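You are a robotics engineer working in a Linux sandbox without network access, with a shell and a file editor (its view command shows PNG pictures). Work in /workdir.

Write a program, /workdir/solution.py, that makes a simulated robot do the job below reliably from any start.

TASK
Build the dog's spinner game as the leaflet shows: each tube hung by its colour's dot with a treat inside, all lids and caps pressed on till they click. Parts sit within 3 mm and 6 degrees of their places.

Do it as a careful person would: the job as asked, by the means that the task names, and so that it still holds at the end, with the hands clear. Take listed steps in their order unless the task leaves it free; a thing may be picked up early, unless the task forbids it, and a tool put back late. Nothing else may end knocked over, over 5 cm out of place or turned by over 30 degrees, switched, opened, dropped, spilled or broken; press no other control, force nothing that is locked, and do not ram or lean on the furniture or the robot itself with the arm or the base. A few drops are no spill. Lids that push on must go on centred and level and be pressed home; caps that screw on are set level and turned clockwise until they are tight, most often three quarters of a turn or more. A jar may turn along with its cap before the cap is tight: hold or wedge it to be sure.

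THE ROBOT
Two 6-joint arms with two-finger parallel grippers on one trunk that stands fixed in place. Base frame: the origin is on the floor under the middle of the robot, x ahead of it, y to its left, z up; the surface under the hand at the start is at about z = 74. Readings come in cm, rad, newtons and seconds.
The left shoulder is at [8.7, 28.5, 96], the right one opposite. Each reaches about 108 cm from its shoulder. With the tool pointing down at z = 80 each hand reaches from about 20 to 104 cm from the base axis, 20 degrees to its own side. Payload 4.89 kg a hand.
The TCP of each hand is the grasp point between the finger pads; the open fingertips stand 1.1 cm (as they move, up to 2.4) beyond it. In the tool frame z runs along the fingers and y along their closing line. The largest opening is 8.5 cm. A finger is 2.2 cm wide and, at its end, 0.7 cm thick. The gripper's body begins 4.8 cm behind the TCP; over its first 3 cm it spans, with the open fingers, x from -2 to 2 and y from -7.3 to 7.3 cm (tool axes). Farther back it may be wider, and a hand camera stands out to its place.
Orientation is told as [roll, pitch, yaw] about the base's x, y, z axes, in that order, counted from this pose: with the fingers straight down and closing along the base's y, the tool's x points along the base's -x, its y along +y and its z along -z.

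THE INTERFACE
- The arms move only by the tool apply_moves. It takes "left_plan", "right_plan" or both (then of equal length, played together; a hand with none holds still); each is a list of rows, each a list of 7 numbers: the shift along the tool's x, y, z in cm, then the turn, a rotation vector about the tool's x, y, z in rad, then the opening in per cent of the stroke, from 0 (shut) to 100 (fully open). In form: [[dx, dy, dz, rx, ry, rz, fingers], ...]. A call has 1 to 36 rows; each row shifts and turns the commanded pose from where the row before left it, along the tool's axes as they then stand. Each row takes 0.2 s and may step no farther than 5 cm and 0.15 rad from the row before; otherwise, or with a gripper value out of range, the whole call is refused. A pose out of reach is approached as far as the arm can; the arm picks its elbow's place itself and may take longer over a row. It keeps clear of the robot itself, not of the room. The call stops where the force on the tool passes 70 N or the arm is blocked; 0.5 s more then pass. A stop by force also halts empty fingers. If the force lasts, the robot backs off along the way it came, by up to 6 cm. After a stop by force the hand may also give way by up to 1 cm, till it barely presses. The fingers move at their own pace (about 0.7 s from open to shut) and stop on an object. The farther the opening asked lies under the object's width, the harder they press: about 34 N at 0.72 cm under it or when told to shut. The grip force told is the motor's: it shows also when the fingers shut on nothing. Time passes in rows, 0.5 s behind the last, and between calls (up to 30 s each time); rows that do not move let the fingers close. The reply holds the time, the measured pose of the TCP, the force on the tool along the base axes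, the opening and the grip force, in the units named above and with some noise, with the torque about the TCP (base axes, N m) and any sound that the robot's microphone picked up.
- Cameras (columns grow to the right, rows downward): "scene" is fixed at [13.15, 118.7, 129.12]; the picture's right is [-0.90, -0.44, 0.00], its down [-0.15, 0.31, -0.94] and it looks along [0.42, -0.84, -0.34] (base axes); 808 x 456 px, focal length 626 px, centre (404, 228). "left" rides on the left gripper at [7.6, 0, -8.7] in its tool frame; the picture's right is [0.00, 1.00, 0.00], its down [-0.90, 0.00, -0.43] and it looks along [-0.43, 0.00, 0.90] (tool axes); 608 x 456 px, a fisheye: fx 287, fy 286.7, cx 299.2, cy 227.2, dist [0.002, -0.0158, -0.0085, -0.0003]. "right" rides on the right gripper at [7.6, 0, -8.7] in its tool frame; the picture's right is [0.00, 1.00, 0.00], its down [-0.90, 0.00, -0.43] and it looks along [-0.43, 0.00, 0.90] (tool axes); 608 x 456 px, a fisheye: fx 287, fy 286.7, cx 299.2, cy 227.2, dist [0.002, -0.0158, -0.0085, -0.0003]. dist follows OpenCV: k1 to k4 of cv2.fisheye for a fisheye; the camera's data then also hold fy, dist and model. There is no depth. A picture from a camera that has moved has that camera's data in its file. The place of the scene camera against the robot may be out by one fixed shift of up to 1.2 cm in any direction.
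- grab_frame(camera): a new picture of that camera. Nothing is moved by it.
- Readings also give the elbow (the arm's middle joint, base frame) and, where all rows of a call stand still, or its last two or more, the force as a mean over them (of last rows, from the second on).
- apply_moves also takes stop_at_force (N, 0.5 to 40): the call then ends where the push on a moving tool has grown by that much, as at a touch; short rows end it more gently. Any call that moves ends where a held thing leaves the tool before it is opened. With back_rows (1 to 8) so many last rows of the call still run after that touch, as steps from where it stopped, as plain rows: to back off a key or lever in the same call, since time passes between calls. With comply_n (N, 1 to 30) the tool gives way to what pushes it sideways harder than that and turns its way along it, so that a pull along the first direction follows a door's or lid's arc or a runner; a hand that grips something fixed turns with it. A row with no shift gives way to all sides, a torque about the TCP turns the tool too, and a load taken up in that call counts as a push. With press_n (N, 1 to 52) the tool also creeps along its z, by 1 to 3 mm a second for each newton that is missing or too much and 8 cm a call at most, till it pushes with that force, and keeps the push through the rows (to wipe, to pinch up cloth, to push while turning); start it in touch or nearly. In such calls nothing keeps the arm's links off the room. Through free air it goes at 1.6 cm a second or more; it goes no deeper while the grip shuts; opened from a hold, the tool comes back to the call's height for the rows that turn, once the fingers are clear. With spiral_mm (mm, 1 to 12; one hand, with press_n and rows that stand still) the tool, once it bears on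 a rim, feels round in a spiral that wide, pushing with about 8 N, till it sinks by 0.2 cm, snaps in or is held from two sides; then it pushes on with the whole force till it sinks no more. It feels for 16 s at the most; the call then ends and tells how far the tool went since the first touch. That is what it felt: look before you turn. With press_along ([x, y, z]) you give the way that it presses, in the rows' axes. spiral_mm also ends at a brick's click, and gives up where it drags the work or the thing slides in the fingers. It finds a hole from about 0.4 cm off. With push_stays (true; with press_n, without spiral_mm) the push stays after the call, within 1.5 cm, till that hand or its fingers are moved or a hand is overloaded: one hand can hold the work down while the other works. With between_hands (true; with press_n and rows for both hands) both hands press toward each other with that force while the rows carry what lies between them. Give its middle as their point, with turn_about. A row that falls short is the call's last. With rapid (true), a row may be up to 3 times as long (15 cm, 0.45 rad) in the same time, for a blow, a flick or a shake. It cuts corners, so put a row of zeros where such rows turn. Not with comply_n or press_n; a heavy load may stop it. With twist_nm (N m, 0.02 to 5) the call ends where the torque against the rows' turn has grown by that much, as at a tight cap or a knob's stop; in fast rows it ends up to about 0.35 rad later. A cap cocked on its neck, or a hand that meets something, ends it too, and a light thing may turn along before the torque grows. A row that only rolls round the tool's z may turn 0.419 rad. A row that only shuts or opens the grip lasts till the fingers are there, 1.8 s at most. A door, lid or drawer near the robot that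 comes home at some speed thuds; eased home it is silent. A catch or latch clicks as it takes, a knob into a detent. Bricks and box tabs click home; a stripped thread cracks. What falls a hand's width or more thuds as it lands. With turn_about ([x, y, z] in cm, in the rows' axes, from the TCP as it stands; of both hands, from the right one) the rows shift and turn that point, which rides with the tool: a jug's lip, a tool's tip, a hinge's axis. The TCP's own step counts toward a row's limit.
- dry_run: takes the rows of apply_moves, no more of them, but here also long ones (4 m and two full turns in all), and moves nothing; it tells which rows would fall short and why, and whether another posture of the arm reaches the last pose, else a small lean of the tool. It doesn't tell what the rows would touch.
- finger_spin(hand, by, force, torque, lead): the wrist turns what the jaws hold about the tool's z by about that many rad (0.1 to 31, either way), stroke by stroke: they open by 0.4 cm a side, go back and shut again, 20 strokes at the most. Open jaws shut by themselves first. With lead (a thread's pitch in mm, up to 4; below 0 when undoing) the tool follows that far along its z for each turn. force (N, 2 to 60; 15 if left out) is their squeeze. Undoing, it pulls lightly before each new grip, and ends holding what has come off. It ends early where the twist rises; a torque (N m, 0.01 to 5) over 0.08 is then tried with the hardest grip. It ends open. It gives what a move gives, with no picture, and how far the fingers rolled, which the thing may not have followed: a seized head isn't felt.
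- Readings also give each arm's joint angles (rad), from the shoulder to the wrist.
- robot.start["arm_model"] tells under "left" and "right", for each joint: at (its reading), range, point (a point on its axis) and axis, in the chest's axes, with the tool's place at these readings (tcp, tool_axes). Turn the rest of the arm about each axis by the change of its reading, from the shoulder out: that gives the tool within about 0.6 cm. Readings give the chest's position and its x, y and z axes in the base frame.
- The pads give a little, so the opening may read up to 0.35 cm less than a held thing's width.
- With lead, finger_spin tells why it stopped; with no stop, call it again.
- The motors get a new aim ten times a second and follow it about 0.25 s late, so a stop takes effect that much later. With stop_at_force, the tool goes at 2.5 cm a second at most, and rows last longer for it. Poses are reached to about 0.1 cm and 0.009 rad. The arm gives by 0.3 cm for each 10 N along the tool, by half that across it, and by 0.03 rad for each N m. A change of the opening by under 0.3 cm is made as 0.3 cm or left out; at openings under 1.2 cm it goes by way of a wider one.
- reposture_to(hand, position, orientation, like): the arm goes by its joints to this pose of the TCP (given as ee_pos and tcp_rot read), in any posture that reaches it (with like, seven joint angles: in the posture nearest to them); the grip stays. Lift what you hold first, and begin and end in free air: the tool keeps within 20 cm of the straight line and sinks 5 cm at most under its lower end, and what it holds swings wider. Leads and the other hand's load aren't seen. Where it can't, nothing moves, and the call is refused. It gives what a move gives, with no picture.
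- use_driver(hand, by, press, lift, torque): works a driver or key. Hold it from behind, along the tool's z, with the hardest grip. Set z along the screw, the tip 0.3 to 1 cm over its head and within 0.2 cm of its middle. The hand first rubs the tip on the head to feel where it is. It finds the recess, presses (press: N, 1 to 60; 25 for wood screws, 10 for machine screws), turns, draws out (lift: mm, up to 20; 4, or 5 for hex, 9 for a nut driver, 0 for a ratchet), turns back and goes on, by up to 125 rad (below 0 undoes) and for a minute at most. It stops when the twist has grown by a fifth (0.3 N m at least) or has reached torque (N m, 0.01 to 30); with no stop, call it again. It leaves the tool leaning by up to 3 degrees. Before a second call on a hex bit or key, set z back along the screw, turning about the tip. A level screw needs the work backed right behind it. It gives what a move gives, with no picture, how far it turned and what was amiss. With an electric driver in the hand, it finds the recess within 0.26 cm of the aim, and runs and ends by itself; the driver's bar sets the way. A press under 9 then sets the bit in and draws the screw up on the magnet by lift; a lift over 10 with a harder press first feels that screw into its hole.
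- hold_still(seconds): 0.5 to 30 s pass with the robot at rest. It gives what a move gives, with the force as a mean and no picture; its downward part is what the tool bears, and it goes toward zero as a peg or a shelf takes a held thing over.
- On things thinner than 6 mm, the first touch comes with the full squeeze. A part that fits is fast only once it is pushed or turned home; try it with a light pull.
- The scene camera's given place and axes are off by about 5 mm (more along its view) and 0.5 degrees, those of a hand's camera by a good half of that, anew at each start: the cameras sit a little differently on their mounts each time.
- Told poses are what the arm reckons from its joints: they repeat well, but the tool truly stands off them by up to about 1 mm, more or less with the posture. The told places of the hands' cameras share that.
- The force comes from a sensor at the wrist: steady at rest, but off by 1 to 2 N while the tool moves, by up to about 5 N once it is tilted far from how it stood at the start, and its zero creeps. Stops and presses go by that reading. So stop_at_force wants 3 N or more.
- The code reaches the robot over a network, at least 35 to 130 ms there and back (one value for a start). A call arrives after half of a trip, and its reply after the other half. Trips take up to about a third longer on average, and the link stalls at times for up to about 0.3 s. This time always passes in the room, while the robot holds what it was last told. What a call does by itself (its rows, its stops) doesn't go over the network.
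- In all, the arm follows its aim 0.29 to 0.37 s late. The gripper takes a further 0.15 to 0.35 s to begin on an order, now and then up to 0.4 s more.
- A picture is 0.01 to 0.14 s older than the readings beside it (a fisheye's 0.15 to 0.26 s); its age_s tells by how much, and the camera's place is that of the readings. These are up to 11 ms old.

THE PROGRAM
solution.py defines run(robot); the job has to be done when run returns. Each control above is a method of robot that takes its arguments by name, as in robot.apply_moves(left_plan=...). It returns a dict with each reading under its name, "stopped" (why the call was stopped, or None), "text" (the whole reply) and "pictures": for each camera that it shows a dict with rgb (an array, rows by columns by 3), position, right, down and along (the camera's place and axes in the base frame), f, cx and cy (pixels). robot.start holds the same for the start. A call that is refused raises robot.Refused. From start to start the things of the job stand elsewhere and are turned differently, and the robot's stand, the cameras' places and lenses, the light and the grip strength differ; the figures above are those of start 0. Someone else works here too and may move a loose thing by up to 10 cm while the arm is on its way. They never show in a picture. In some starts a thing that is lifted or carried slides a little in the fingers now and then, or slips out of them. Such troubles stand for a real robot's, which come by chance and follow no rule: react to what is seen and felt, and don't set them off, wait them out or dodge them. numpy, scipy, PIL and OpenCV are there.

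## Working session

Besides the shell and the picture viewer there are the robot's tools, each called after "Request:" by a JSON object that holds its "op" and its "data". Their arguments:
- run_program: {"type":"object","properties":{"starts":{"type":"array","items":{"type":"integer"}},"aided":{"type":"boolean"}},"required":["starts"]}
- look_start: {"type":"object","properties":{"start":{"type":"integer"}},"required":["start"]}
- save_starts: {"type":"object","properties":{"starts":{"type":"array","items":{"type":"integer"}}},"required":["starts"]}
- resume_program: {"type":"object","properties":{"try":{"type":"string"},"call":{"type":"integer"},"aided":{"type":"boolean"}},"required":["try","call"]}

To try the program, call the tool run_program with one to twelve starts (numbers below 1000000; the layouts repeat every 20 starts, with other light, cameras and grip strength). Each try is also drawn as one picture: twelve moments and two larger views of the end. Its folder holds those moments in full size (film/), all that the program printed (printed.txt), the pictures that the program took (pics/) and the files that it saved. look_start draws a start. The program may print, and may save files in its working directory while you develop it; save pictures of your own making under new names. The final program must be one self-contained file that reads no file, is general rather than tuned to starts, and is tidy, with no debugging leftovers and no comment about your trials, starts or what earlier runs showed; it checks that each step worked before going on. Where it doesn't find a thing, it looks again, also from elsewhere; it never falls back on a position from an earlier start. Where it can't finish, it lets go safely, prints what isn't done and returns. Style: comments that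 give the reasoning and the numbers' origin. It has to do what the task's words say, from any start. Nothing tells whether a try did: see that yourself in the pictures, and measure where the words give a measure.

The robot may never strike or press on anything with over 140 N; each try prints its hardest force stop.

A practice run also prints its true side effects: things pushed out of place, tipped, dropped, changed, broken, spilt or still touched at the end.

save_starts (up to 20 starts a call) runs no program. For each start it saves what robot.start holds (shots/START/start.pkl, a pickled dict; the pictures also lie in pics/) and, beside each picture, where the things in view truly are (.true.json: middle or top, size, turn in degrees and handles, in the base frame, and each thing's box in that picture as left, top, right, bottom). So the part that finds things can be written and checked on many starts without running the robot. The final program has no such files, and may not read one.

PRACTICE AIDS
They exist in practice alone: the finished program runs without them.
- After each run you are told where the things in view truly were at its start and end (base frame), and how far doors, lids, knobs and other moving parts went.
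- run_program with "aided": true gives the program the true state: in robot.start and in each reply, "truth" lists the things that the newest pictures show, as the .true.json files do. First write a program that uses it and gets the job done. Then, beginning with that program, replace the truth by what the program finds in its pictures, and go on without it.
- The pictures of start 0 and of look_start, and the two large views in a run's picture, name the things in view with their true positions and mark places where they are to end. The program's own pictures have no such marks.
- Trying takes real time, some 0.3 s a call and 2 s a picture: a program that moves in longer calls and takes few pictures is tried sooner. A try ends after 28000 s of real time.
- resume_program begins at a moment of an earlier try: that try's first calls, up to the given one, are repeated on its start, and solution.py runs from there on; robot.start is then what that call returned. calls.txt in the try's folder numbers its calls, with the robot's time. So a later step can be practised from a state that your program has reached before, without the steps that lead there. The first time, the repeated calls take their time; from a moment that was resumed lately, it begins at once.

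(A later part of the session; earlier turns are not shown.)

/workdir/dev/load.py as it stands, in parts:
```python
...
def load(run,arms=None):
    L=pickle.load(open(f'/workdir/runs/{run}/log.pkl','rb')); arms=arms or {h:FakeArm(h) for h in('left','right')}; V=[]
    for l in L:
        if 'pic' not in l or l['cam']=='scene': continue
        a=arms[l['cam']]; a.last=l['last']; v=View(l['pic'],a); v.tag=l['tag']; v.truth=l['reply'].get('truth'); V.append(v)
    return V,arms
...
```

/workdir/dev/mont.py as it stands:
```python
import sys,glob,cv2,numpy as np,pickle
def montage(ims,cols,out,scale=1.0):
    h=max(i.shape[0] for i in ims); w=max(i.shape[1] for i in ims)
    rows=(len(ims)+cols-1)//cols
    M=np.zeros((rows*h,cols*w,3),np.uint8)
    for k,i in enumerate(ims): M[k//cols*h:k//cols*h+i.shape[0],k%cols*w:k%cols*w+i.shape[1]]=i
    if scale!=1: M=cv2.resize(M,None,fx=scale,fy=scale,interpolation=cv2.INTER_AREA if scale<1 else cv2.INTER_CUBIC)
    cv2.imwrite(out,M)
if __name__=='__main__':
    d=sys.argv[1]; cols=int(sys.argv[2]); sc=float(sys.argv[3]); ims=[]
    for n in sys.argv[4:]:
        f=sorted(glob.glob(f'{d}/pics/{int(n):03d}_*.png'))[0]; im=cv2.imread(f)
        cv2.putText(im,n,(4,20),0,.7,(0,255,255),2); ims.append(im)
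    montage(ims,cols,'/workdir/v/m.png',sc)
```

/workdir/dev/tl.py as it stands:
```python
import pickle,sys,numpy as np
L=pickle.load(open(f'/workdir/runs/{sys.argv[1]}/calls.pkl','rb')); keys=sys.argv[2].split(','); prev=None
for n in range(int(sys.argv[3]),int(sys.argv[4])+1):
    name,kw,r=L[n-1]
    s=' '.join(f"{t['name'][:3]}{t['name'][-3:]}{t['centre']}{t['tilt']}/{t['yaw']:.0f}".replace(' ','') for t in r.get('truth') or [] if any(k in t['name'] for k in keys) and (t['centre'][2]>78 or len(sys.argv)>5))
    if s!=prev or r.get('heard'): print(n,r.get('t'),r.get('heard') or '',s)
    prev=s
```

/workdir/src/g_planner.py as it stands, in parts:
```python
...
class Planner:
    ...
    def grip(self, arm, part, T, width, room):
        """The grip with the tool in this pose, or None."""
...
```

View /workdir/v/m.png

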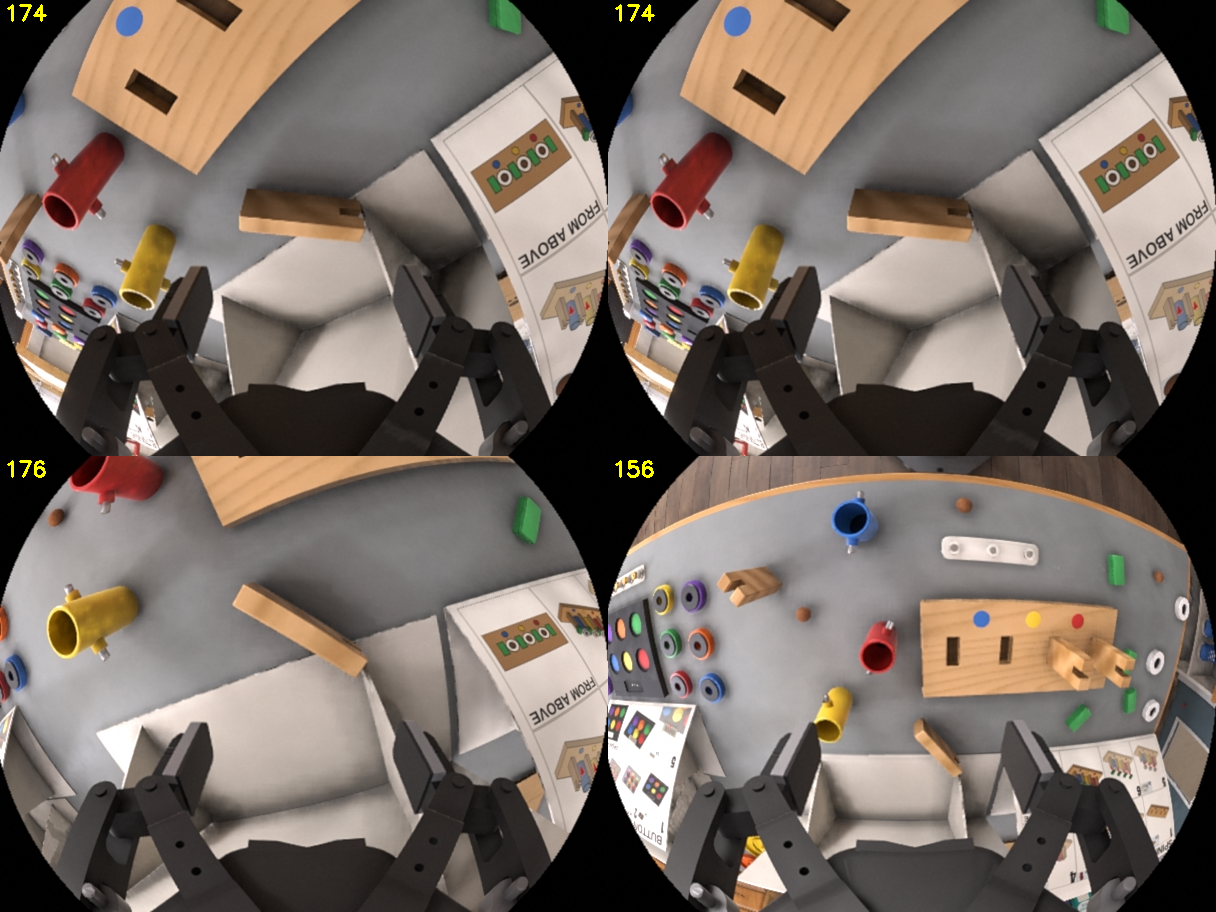

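View /workdir/runs/032_start47/film.png

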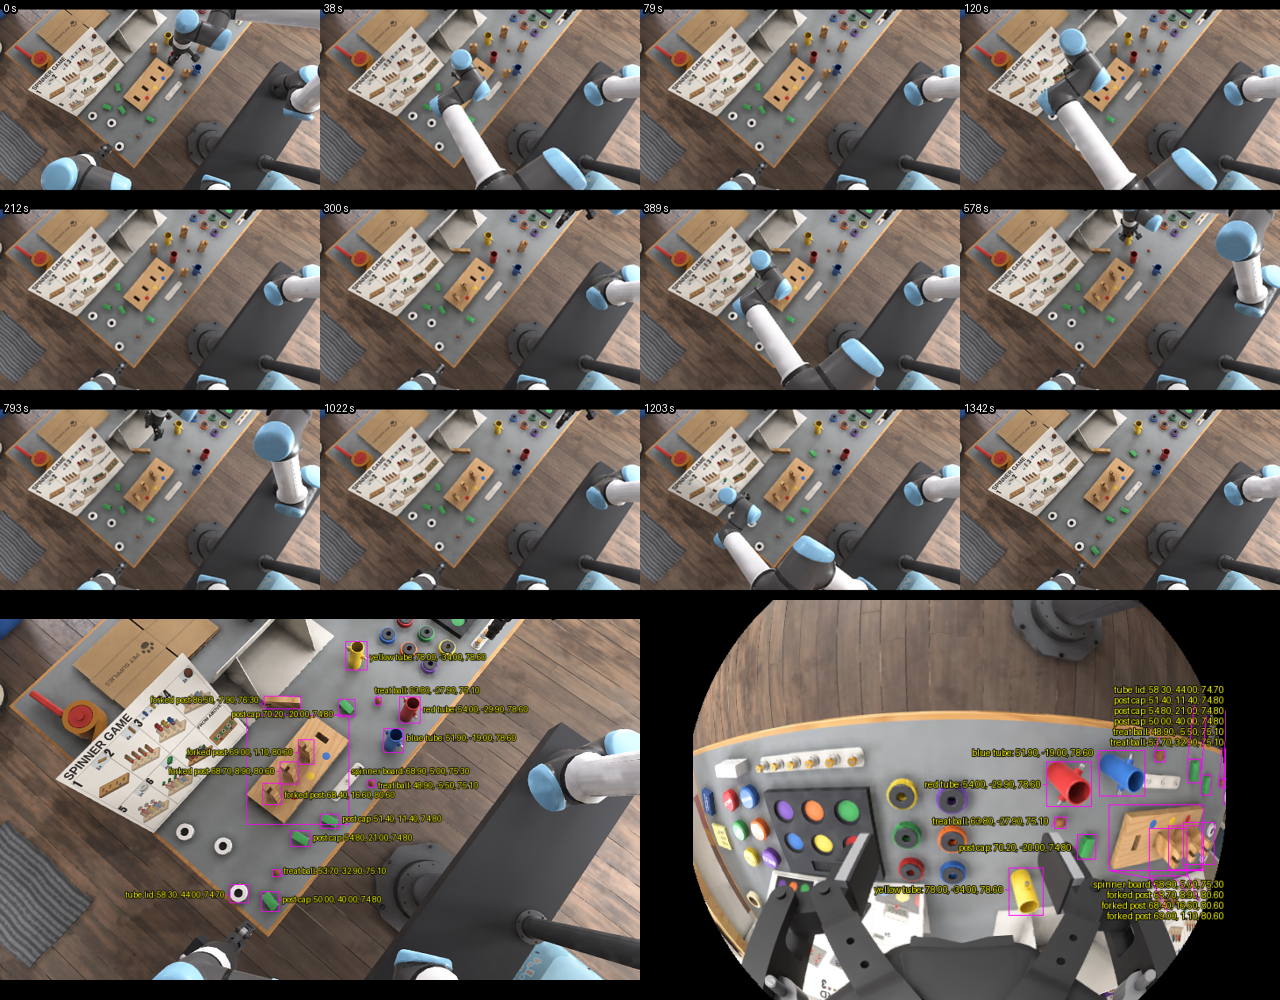

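```bash
cd /workdir; for s in 40 41 43; do echo == $s; grep -B9 -A3 "SETBACK" runs/032_start$s/trace.txt | cut -c1-220; done; cat > dev/fin.py <<'E'
import sys,glob,pickle,numpy as np
for d in sorted(sum([glob.glob('/workdir/runs/'+a+'*') for a in sys.argv[1:]],[])):
    try: L=pickle.load(open(d+'/calls.pkl','rb'))
    except: continue
    hist={}
    for n,(name,kw,r) in enumerate(L,1):
        for t in r.get('truth') or []:
            if t['name'].endswith(' tube') and t['centre'][2]>82.5 and t['centre'][2]<83.5:
                h=hist.setdefault(t['name'],[])
                if name=='grab_frame' and (not h or abs(h[-1][1]-t['tilt'])>1): h.append((n,t['tilt']))
    print(d[-11:],{k[:3]:v for k,v in hist.items()})
E
python3 dev/fin.py 032
```

```text
== 40
[207]    board 0.96 at [72.9   5.32 75.38] tilt 0.0 | err [0.1  0.02 0.08] tt 0 yaw 0.1
[208]    move r z 90.42 miss [-0.01  0.02 -0.06] F [ 1.32 -0.95  0.21] op 2.15 1.6  
[209]    move r z 90.42 miss [-0.01  0.02 -0.06] F [ 1.28 -0.98  0.27] op 3.18 0.1 thud 
[209] PICK lid left [61.39 39.23 74.03] up 1.0 yaw/lean [-0.  0.] w 4.9 6.9 cost 0.0
[213]    measure lid 0.8 at [61.35 39.26 74.73] tilt 0.0 | err [0.05 0.06 0.03] tt 0 yaw 6.0
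[213]    gone? cap None False 0.84
[213]    gone? lid None False 0.9
[214]    move l z 76.51 miss [ 0.01  0.03 -0.04] F [-0.27 -0.12  0.58] op 6.88 0.1  
[215]    measure lid 0.03 at [61.11 39.13 74.73] tilt 0.0
[215] SETBACK the lid is not between the fingers
[242]    search lid [([70.3, 38.2, 74.7], np.float64(1.0), 0.84), ([86.4, -69.2, 74.7], np.float64(1.0), 0.25), ([93.8, 8.5, 76.5], np.float64(0.0), 0.24), ([55.3, -68.9, 74.7], np.float64(1.0), 0.22)]
[242] CLOSE VIEWS [70.34 38.2  74.73]
[248] CLOSE VIEWS [ 86.4  -69.24  74.73]
== 41
[284]    move l z 76.4 miss [-0.04  0.02  0.05] F [-0.23 -0.33 -0.17] op 4.79 37.5  
[285]    move l z 76.4 miss [-0.04  0.01  0.05] F [-0.17 -0.29 -0.32] op 6.93 0.1  
[287]    move l z 76.41 miss [-0.04  0.    0.04] F [-0.02 -0.15 -0.22] op 4.85 37.6  
[288]    move l z 76.41 miss [-0.04  0.    0.04] F [-0.05 -0.14 -0.26] op 6.86 0.0  
[290]    move l z 76.43 miss [-0.05  0.03  0.02] F [ 0.07 -0.23 -0.19] op 4.92 37.4  
[291]    move l z 76.43 miss [-0.05  0.03  0.02] F [ 0.02 -0.21 -0.23] op 6.93 0.1  
[293]    move l z 76.43 miss [-0.04  0.02  0.02] F [-0.26 -0.26  0.04] op 4.75 37.1  
[294]    load [0.03 0.05 1.75] [-0.29 -0.29] sup [0.71 0.78] at [62.58 23.8  74.68] tilt 0.0 | err [-0.02  0.1  -0.02] tt 0 yaw 60.2
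[294] INSTALL lid 2
[297] SETBACK the lid is not to be seen in the fingers
[299]    move l z 76.41 miss [-0.1   0.12 -0.58] F [-0.2 -0.4  1. ] op 4.75 37.6  TOUCH
[300]    move l z 76.41 miss [ 0.01 -0.01 -0.  ] F [-0.12 -0.2   0.23] op 5.87 0.1  
[327] SURVEY table 74.02 wall 89.6 [array([ 0.04, -0.08, -0.32,  0.  ,  0.  , -0.  ]), array([ 0.03, -0.14,  0.2 , -0.  ,  0.  , -0.  ])] missing [] [('cap', [84, 8], 1), ('cap', [72, 26], 1), ('cap', [64, 16], 1), ('cap
== 43
[357]    move l z 87.78 miss [ 0.02 -0.02 -0.77] F [ 0.83  0.66 13.98] op 4.89 42.2  
[358]    move l z 87.69 miss [ 0.01 -0.04 -1.08] F [-0.08  1.29 18.64] op 4.89 42.5 snap 
[360]    move l z 87.66 miss [ 0.    0.04 -0.02] F [1.17 0.05 0.62] op 6.03 0.0  
[360] CONFIRM cap 2
[363]    board 0.99 at [79.84  9.35 75.38] tilt 0.0 | err [-0.06  0.05  0.08] tt 0 yaw -0.0
[363] PICK cap left [84.96 30.31 74.04] up 1.0 yaw/lean [-133.   -0.] w 4.9 6.9 cost 1.2
[365]    measure cap 0.92 at [84.94 30.27 74.89] tilt 0.0 | err [ 0.04 -0.03  0.09] tt 0 yaw -0.3
[366]    move l z 76.5 miss [-0.06 -0.02 -0.03] F [ 0.64 -0.09 -0.63] op 6.93 0.0  
[367]    measure cap 0.0 at [84.94 30.27 74.89] tilt 0.0
[367] SETBACK the cap is not between the fingers
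[394]    search cap [([90.3, 31.8, 74.9], np.float64(1.0), 0.77), ([65.9, -62.7, 75.3], np.float64(0.0), 0.31), ([70.8, -50.9, 75.3], np.float64(0.0), 0.23), ([87.3, 24.0, 79.1], np.float64(0.0), 0.03)]
[394] CLOSE VIEWS [90.31 31.76 74.89]
[400] CLOSE VIEWS [ 65.85 -62.7   75.29]
032_start40 {'red': [(127, 0)], 'blu': [(143, 0)], 'yel': [(159, 0)]}
032_start41 {'red': [(128, 0)], 'blu': [(144, 0)], 'yel': [(160, 0)]}
032_start42 {'red': [(125, 0)], 'blu': [(141, 0)], 'yel': [(165, 0)]}
032_start43 {'yel': [(121, 0)], 'red': [(138, 0), (237, 2)], 'blu': [(154, 0)]}
032_start44 {}
032_start45 {'red': [(279, 0)], 'blu': [(295, 0)], 'yel': [(312, 0)]}
032_start46 {'red': [(120, 0), (236, 6), (238, 9), (254, 7), (271, 4)], 'yel': [(136, 0)], 'blu': [(152, 0)]}
032_start47 {}
```

```bash
cd /workdir; python3 dev/replay.py 032_start41 2 1.0 297 294; grep -n -A36 "INSTALL lid 0" runs/032_start46/trace.txt | cut -c1-190 | head -40; python3 dev/tl.py 032_start46 "red,treat" 160 272 | head -50
```

```text
183:[217] INSTALL lid 0
184-[220]    load [0.06 0.03 1.84] [ 0.11 -0.11] sup [0.64 0.67] at [70.12  9.48 92.73] tilt 0.3
185-[220]    board 1.0 at [69.94 -0.32 75.39] tilt 0.0 | err [0.14 0.08 0.09] tt 0 yaw 0.3
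186-[220]    measure tube 0.89 at [70.04  7.48 83.09] tilt 0.2 | err [0.14 0.08 0.09] tt 0 yaw 0.3
187-[221]    move l z 91.28 miss [-0.11 -0.1  -0.05] F [ 0.   -0.23  0.29] op 4.76 44.2  
188-[222]    load [0.07 0.02 1.84] [ 0.11 -0.11] sup [0.66 0.69] at [70.16  7.54 89.45] tilt 0.2
189-[222]    board 1.0 at [69.94 -0.32 75.39] tilt 0.0 | err [0.14 0.08 0.09] tt 0 yaw 0.3
190-[223]    move l z 91.58 miss [-0.07 -0.1  -0.03] F [-0.1  -0.46 -0.14] op 4.76 43.3  
191-[224]    move l z 90.34 miss [-0.06 -0.1  -0.01] F [-0.12 -0.62  0.38] op 4.76 45.2  
192-[225]    move l z 90.34 miss [-0.09 -0.07 -0.  ] F [ 0.19 -1.11 -0.11] op 4.76 43.7  
193-[226]    move l z 90.15 miss [-0.15 -0.08 -0.04] F [-0.36 -0.99 -0.17] op 4.76 44.2  
194-[227]    move l z 89.83 miss [-0.13 -0.15 -0.02] F [-0.31 -0.8   0.26] op 4.76 43.9  
195-[228]    move l z 89.32 miss [-0.17 -0.09 -0.59] F [-0.8 -0.7  1.4] op 4.76 44.2  TOUCH
196-[229]    move l z 89.29 miss [ 0.03  0.02 -0.37] F [-1.97 -0.1   8.28] op 4.76 43.8  
197-[230]    move l z 89.26 miss [ 0.01 -0.02 -0.74] F [-3.38 -0.41 16.  ] op 4.76 44.6  
198-[231]    move l z 89.15 miss [ 0.04  0.01 -1.03] F [-5.15  0.17 21.03] op 4.76 43.9 snap 
199-[233]    move l z 89.24 miss [-0.05 -0.03  0.03] F [ 0.16 -0.46 -0.12] op 5.88 0.2  
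200-[233] CONFIRM lid 0
201-[236]    board 1.0 at [69.93 -0.28 75.38] tilt 0.0 | err [0.13 0.12 0.08] tt 0 yaw 0.3
202-[236]    gone? lid 0 False 0.75
203-[236] PICK lid left [51.57 33.7  74.06] up 1.0 yaw/lean [-0.  0.] w 4.9 6.9 cost 0.0
204-[238]    measure lid 0.9 at [51.58 33.72 74.76] tilt 0.0 | err [0.08 0.02 0.06] tt 0 yaw -29.0
205-[238]    gone? cap None False 0.86
206-[238]    gone? lid None False 0.9
207-[239]    move l z 76.54 miss [-0.02 -0.01 -0.05] F [ 0.17 -0.32  0.32] op 6.88 0.1  
208-[240]    measure lid 0.74 at [51.57 33.77 74.75] tilt 0.0 | err [0.07 0.07 0.05] tt 0 yaw -29.0
209-[241]    move l z 76.56 miss [-0.03 -0.01 -0.07] F [-0.01 -0.3   1.86] op 4.91 44.5  
210-[242]    move l z 76.43 miss [-0.04 -0.03  0.06] F [ 0.23 -0.29  1.15] op 6.92 0.1  
211-[244]    move l z 76.44 miss [-0.03 -0.05  0.05] F [ 0.14 -0.32  0.84] op 4.8 44.1  
212-[245]    move l z 76.44 miss [-0.03 -0.05  0.05] F [ 0.16 -0.28  0.72] op 6.92 0.0  
213-[247]    move l z 76.45 miss [-0.05 -0.03  0.04] F [-0.18 -0.28  0.02] op 4.84 44.6  
214-[248]    move l z 76.45 miss [-0.05 -0.03  0.04] F [-0.15 -0.32 -0.04] op 6.84 0.0  
215-[250]    move l z 76.45 miss [-0.01 -0.06  0.04] F [-0.2  -0.23  0.27] op 4.76 44.5  
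216-[251]    load [0.03 0.02 1.7 ] [0.11 0.  ] sup [0.7  0.77] at [51.58 33.7  74.79] tilt 0.0 | err [0.08 0.1  0.09] tt 0 yaw 90.0
217-[251] INSTALL lid 1
218-[254]    load [0.02 0.03 1.7 ] [0.11 0.  ] sup [0.54 0.56] at [70.04  1.65 92.98] tilt 0.1 | err [0.04 0.05 0.08] tt 0 yaw -89.7
219-[254]    board 1.0 at [69.93 -0.31 75.38] tilt 0.0 | err [0.13 0.09 0.08] tt 0 yaw 0.3
160 307.6  redube[69.9,7.4,83.0]0/-91
163 311.1  redube[69.9,7.4,83.0]0/-91 treall[53.1,22.9,90.1]1/-156
164 313.4  redube[69.9,7.4,83.0]0/-91 treall[69.8,7.4,93.0]1/-157
166 316.0  redube[69.9,7.4,83.0]0/-91 treall[69.9,7.4,89.6]1/-157
168 317.6  redube[69.9,7.4,83.0]0/-91 treall[69.9,7.4,88.6]1/-157
169 319.2  redube[69.9,7.4,83.0]0/-91 treall[69.9,7.4,79.9]0/-157
178 335.5  redube[69.9,7.4,83.0]0/-91 treall[69.9,7.4,79.9]0/-157 treall[51.9,13.0,90.1]0/-4
179 337.8  redube[69.9,7.4,83.0]0/-91 treall[69.9,7.4,79.9]0/-157 treall[69.9,-0.4,93.0]0/-5
181 340.5  redube[69.9,7.4,83.0]0/-91 treall[69.9,7.4,79.9]0/-157 treall[69.8,-0.5,89.6]0/-5
183 342.1  redube[69.9,7.4,83.0]0/-91 treall[69.9,7.4,79.9]0/-157 treall[69.9,-0.4,88.6]0/-5
184 343.5 thud redube[69.9,7.4,83.0]0/-91 treall[69.9,7.4,79.9]0/-157 treall[69.9,-0.4,79.9]0/-5
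194 364.8  redube[69.9,7.4,83.0]0/-91 treall[69.9,7.4,79.9]0/-157 treall[69.9,-0.4,79.9]0/-5 treall[58.8,-9.5,90.1]1/38
195 366.4  redube[69.9,7.4,83.0]0/-91 treall[69.9,7.4,79.9]0/-157 treall[69.9,-0.4,79.9]0/-5 treall[69.9,-8.1,93.1]1/38
197 369.0  redube[69.9,7.4,83.0]0/-91 treall[69.9,7.4,79.9]0/-157 treall[69.9,-0.4,79.9]0/-5 treall[69.7,-8.2,89.6]1/38
199 370.6  redube[69.9,7.4,83.0]0/-91 treall[69.9,7.4,79.9]0/-157 treall[69.9,-0.4,79.9]0/-5 treall[69.7,-8.2,88.7]1/38
200 372.3 thud redube[69.9,7.4,83.0]0/-91 treall[69.9,7.4,79.9]0/-157 treall[69.9,-0.4,79.9]0/-5 treall[69.7,-8.2,79.9]1/37
225 422.1  redube[69.9,7.6,83.0]2/-90 treall[69.8,7.6,79.9]3/-156 treall[69.9,-0.4,79.9]0/-5 treall[69.8,-8.2,79.9]1/37
226 423.6  redube[69.9,7.7,83.0]2/-90 treall[69.9,7.6,79.9]7/-156 treall[69.9,-0.4,79.9]0/-5 treall[69.7,-8.2,79.9]1/37
227 425.1  redube[69.9,7.7,83.0]3/-90 treall[69.8,7.5,79.9]12/-156 treall[69.9,-0.4,79.9]0/-5 treall[69.7,-8.2,79.9]1/37
228 426.6  redube[70.0,7.6,83.0]0/-91 treall[70.3,7.3,79.9]16/-156 treall[69.9,-0.4,79.9]0/-5 treall[69.7,-8.2,79.9]1/37
229 428.3  redube[70.0,7.5,83.0]0/-91 treall[70.3,7.3,79.9]19/-155 treall[69.9,-0.4,79.9]0/-5 treall[69.7,-8.2,79.9]1/37
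230 429.7  redube[70.0,7.5,83.0]0/-91 treall[70.4,7.2,79.9]24/-154 treall[69.9,-0.4,79.9]0/-5 treall[69.7,-8.2,79.9]1/37
231 431.4 snap redube[70.1,7.5,83.0]0/-91 treall[70.4,7.1,79.9]25/-154 treall[69.9,-0.4,79.9]0/-5 treall[69.7,-8.2,79.9]1/37
232 432.7  redube[70.1,7.6,83.0]0/-91 treall[70.5,7.2,79.9]25/-154 treall[69.9,-0.3,79.9]0/-6 treall[69.7,-8.2,79.9]1/37
233 434.2  redube[69.8,7.6,83.0]10/-91 treall[69.9,7.2,79.9]44/-151 treall[69.9,-0.3,79.9]0/-5 treall[69.7,-8.2,79.9]1/37
234 435.5  redube[69.9,7.6,83.0]5/-91 treall[70.2,7.2,79.9]40/-152 treall[69.9,-0.3,79.9]0/-5 treall[69.7,-8.2,79.9]1/37
235 437.0  redube[69.9,7.6,83.0]2/-91 treall[70.4,7.2,79.9]37/-152 treall[69.9,-0.3,79.9]0/-5 treall[69.7,-8.2,79.9]1/37
236 None  redube[69.8,7.6,83.0]6/-91 treall[70.2,7.2,79.9]40/-152 treall[69.9,-0.3,79.9]0/-5 treall[69.7,-8.2,79.9]1/37
237 441.8  redube[69.8,7.6,83.0]9/-91 treall[69.9,7.2,79.9]44/-151 treall[69.9,-0.3,79.9]0/-5 treall[69.7,-8.2,79.9]1/37
239 449.3  redube[69.9,7.6,83.0]5/-91 treall[70.2,7.2,79.9]39/-152 treall[69.9,-0.3,79.9]0/-5 treall[69.7,-8.2,79.9]1/37
240 None  redube[69.8,7.6,83.0]8/-91 treall[70.0,7.2,79.9]42/-151 treall[69.9,-0.3,79.9]0/-5 treall[69.7,-8.2,79.9]1/37
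241 451.7  redube[69.8,7.6,83.0]8/-91 treall[70.0,7.2,79.9]43/-151 treall[69.9,-0.3,79.9]0/-5 treall[69.7,-8.2,79.9]1/37
242 453.1  redube[69.8,7.6,83.0]7/-91 treall[70.1,7.2,79.9]41/-151 treall[69.9,-0.3,79.9]0/-5 treall[69.7,-8.2,79.9]1/37
243 454.6  redube[69.9,7.6,83.0]4/-91 treall[70.3,7.2,79.9]39/-152 treall[69.9,-0.3,79.9]0/-5 treall[69.7,-8.2,79.9]1/37
244 456.9  redube[69.9,7.6,83.0]3/-91 treall[70.4,7.2,79.9]38/-152 treall[69.9,-0.3,79.9]0/-5 treall[69.7,-8.2,79.9]1/37
245 458.4  redube[69.9,7.6,83.0]1/-91 treall[70.5,7.2,79.9]36/-153 treall[69.9,-0.3,79.9]0/-5 treall[69.7,-8.2,79.9]1/37
246 460.0  redube[69.8,7.6,83.0]6/-91 treall[70.1,7.2,79.9]40/-151 treall[69.9,-0.3,79.9]0/-5 treall[69.7,-8.2,79.9]1/37
247 462.1  redube[69.9,7.6,83.0]1/-91 treall[70.6,7.2,79.9]34/-153 treall[69.9,-0.3,79.9]0/-5 treall[69.7,-8.2,79.9]1/37
248 463.6  redube[69.9,7.6,83.0]0/-91 treall[70.6,7.2,79.9]35/-153 treall[69.9,-0.3,79.9]0/-5 treall[69.7,-8.2,79.9]1/37
249 465.4  redube[69.8,7.6,83.0]7/-91 treall[70.0,7.2,79.9]41/-151 treall[69.9,-0.3,79.9]0/-5 treall[69.7,-8.2,79.9]1/37
250 467.7  redube[69.8,7.6,83.0]6/-91 treall[70.1,7.2,79.9]41/-151 treall[69.9,-0.3,79.9]0/-5 treall[69.7,-8.2,79.9]1/37
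251 None  redube[69.8,7.6,83.0]8/-91 treall[69.9,7.2,79.9]43/-151 treall[69.9,-0.3,79.9]0/-5 treall[69.7,-8.2,79.9]1/37
252 469.7  redube[69.9,7.6,83.0]1/-91 treall[70.6,7.2,79.9]34/-153 treall[69.9,-0.3,79.9]0/-5 treall[69.7,-8.2,79.9]1/37
253 473.0  redube[69.8,7.6,83.0]4/-91 treall[70.2,7.2,79.9]39/-152 treall[69.9,-0.3,79.9]0/-5 treall[69.7,-8.2,79.9]1/37
254 None  redube[69.8,7.6,83.0]7/-91 treall[70.1,7.2,79.9]41/-151 treall[69.9,-0.3,79.9]0/-5 treall[69.7,-8.2,79.9]1/37
255 476.0  redube[69.9,7.6,83.0]3/-91 treall[70.4,7.2,79.9]38/-152 treall[69.9,-0.3,79.9]0/-5 treall[69.7,-8.2,79.9]1/37
256 None  redube[69.8,7.6,83.0]6/-91 treall[70.1,7.2,79.9]40/-152 treall[69.9,-0.3,79.9]0/-5 treall[69.7,-8.2,79.9]1/37
257 478.3  redube[69.9,7.6,83.0]1/-91 treall[70.4,7.2,79.9]36/-152 treall[69.9,-0.3,79.9]0/-5 treall[69.7,-8.2,79.9]1/37
259 482.1  redube[69.9,7.6,83.0]0/-91 treall[70.6,7.2,79.9]35/-153 treall[69.8,-0.2,79.9]1/-5 treall[69.7,-8.2,79.9]1/37
260 483.5  redube[69.9,7.6,83.0]3/-91 treall[70.3,7.2,79.9]38/-152 treall[69.9,-0.2,79.9]1/-5 treall[69.7,-8.2,79.9]1/37
```

View /workdir/v/m.png

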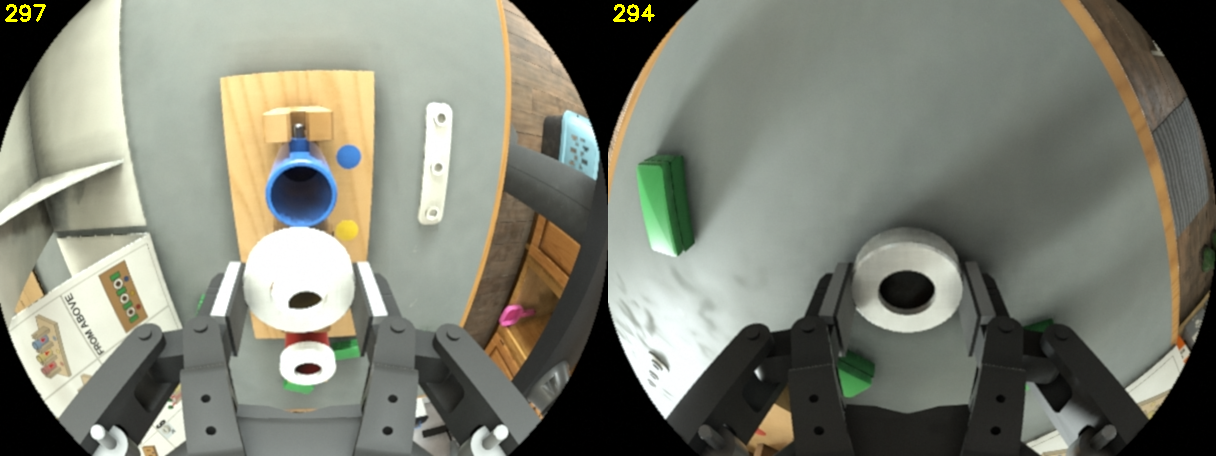

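```bash
cd /workdir; cat dev/ed.py; cat dev/t8.py; cat dev/load.py
```

```text
def sub(f,a,b,c=1):
    f='/workdir/'+f; s=open(f).read(); assert a in s,(f,a); open(f,'w').write(s.replace(a,b,c))
def cut(f,a,b,new):
    """replace from a up to (not including) b"""
    f='/workdir/'+f; s=open(f).read(); i=s.index(a); j=s.index(b,i); open(f,'w').write(s[:i]+new+s[j:])
from load import *
LAY=pickle.load(open('/workdir/dev/layouts.pkl','rb'))
class Rb: start=pickle.load(open('/workdir/shots/0/start.pkl','rb'))
COL={'red':RED,'yellow':YELLOW,'blue':BLUE}
WALL={1:89.6,2:84.4,3:94.4,5:89.6,8:89.6,9:79.2,11:84.4,12:99.6,14:99.6,16:89.6,18:79.6,19:84.4}
def world(i):
    j=Job(Rb); s=j.scene; s.dots=(RED,YELLOW,BLUE)
    for t in LAY[i]:
        T=level((*t['centre'][:2],74),t['yaw']*DEG)
        if t['n']=='board': s.board=T
        elif t['n'] in COL: s.parts.append(Part('tube',COL[t['n']],T))
        else: s.parts.append(Part(t['n'],COLOURS[t['n']],T))
    s.wall=WALL.get(i,max(max(p.pose[0,3] for p in s.parts)+6,s.board[0,3]+15))
    s.top=(XS>s.wall-45)[:,None]&(abs(YS)<55)[None]; s.clutter=(XS>0)[:,None]&(YS<min(p.pose[1,3] for p in s.parts)-8)[None]
    return j
def dry(j,stop=None):
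    out=''; s=j.scene
    for n in range(30):
        kind=s.stage()
        if not kind or kind==stop: break
        try: p=j.planner.next_plan()
        except Setback as e: return out+' FAIL '+str(e)
        g=p.grip; out+=f" {g.part.kind[:2]}:{g.arm.name[0]}{'T' if p.place is None else p.place}"+(f"/{yaw_and_lean(g.tool)[1]/DEG:.0f}" if abs(yaw_and_lean(g.tool)[1])>.01 else '')+('w' if g.part.kind=='post' and g.width>2 else '')+(f'({p.cost:.0f})' if p.cost>2.5 else '')
        g.part.pose=p.goal if p.place is None else s.home(kind,p.place); g.part.place=p.place
    return out
if __name__=='__main__':
    for i in map(int,sys.argv[1:]):
        t=time.time(); print(i,dry(world(i)),round(time.time()-t),flush=True)
import glob,pickle,sys,time
src=''.join(open(f).read() for f in sorted(glob.glob('/workdir/src/*.py')))
exec(compile(src,'solution','exec'),globals())
np.set_printoptions(precision=3,suppress=True,linewidth=170)
sys.path.insert(0,'/workdir/dev')
from mont import montage
class FakeArm:
    def __init__(s,name): s.name=name; s.mount=np.zeros(6); s.last=None; s.cast=None; s.offsets=[]
    def measured(s):
        T=pose(s.last[s.name+'_ee_pos']); T[:3,:3]=Rotation.from_euler('xyz',s.last[s.name+'_tcp_rot']).as_matrix()@DOWN; return T
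    def opening(s): return s.last[s.name+'_opening']
def load(run,arms=None):
    L=pickle.load(open(f'/workdir/runs/{run}/log.pkl','rb')); arms=arms or {h:FakeArm(h) for h in('left','right')}; V=[]
    for l in L:
        if 'pic' not in l or l['cam']=='scene': continue
        a=arms[l['cam']]; a.last=l['last']; v=View(l['pic'],a); v.tag=l['tag']; v.truth=l['reply'].get('truth'); V.append(v)
    return V,arms
def draw(view,items,others=(),half=None,scale=3,size=None):
    """crop around first item with outline dots"""
    sh,T=items[0]; uv=view.project(carry(T,sh.corners)); c=(uv.min(0)+uv.max(0))/2; half=half or (uv.max(0)-uv.min(0)).max()/2+10
    if size: scale=size/2/half
    n=int(2*half*scale); M=np.array([[scale,0,n/2-scale*c[0]],[0,scale,n/2-scale*c[1]]])
    im=cv2.warpAffine(view.rgb[:,:,::-1].copy(),M,(n,n),flags=cv2.INTER_CUBIC)
    for sh,T in items:
        P,_=sh.outline(carry(inverse(T),view.camera()[:3,3])); P=carry(T,P); ok=view.shows(P,others)
        for q in view.project(P[ok])@M[:,:2].T+M[:,2]: cv2.circle(im,(int(q[0]*16),int(q[1]*16)),14,(255,0,255),-1,cv2.LINE_AA,4)
    return im
```

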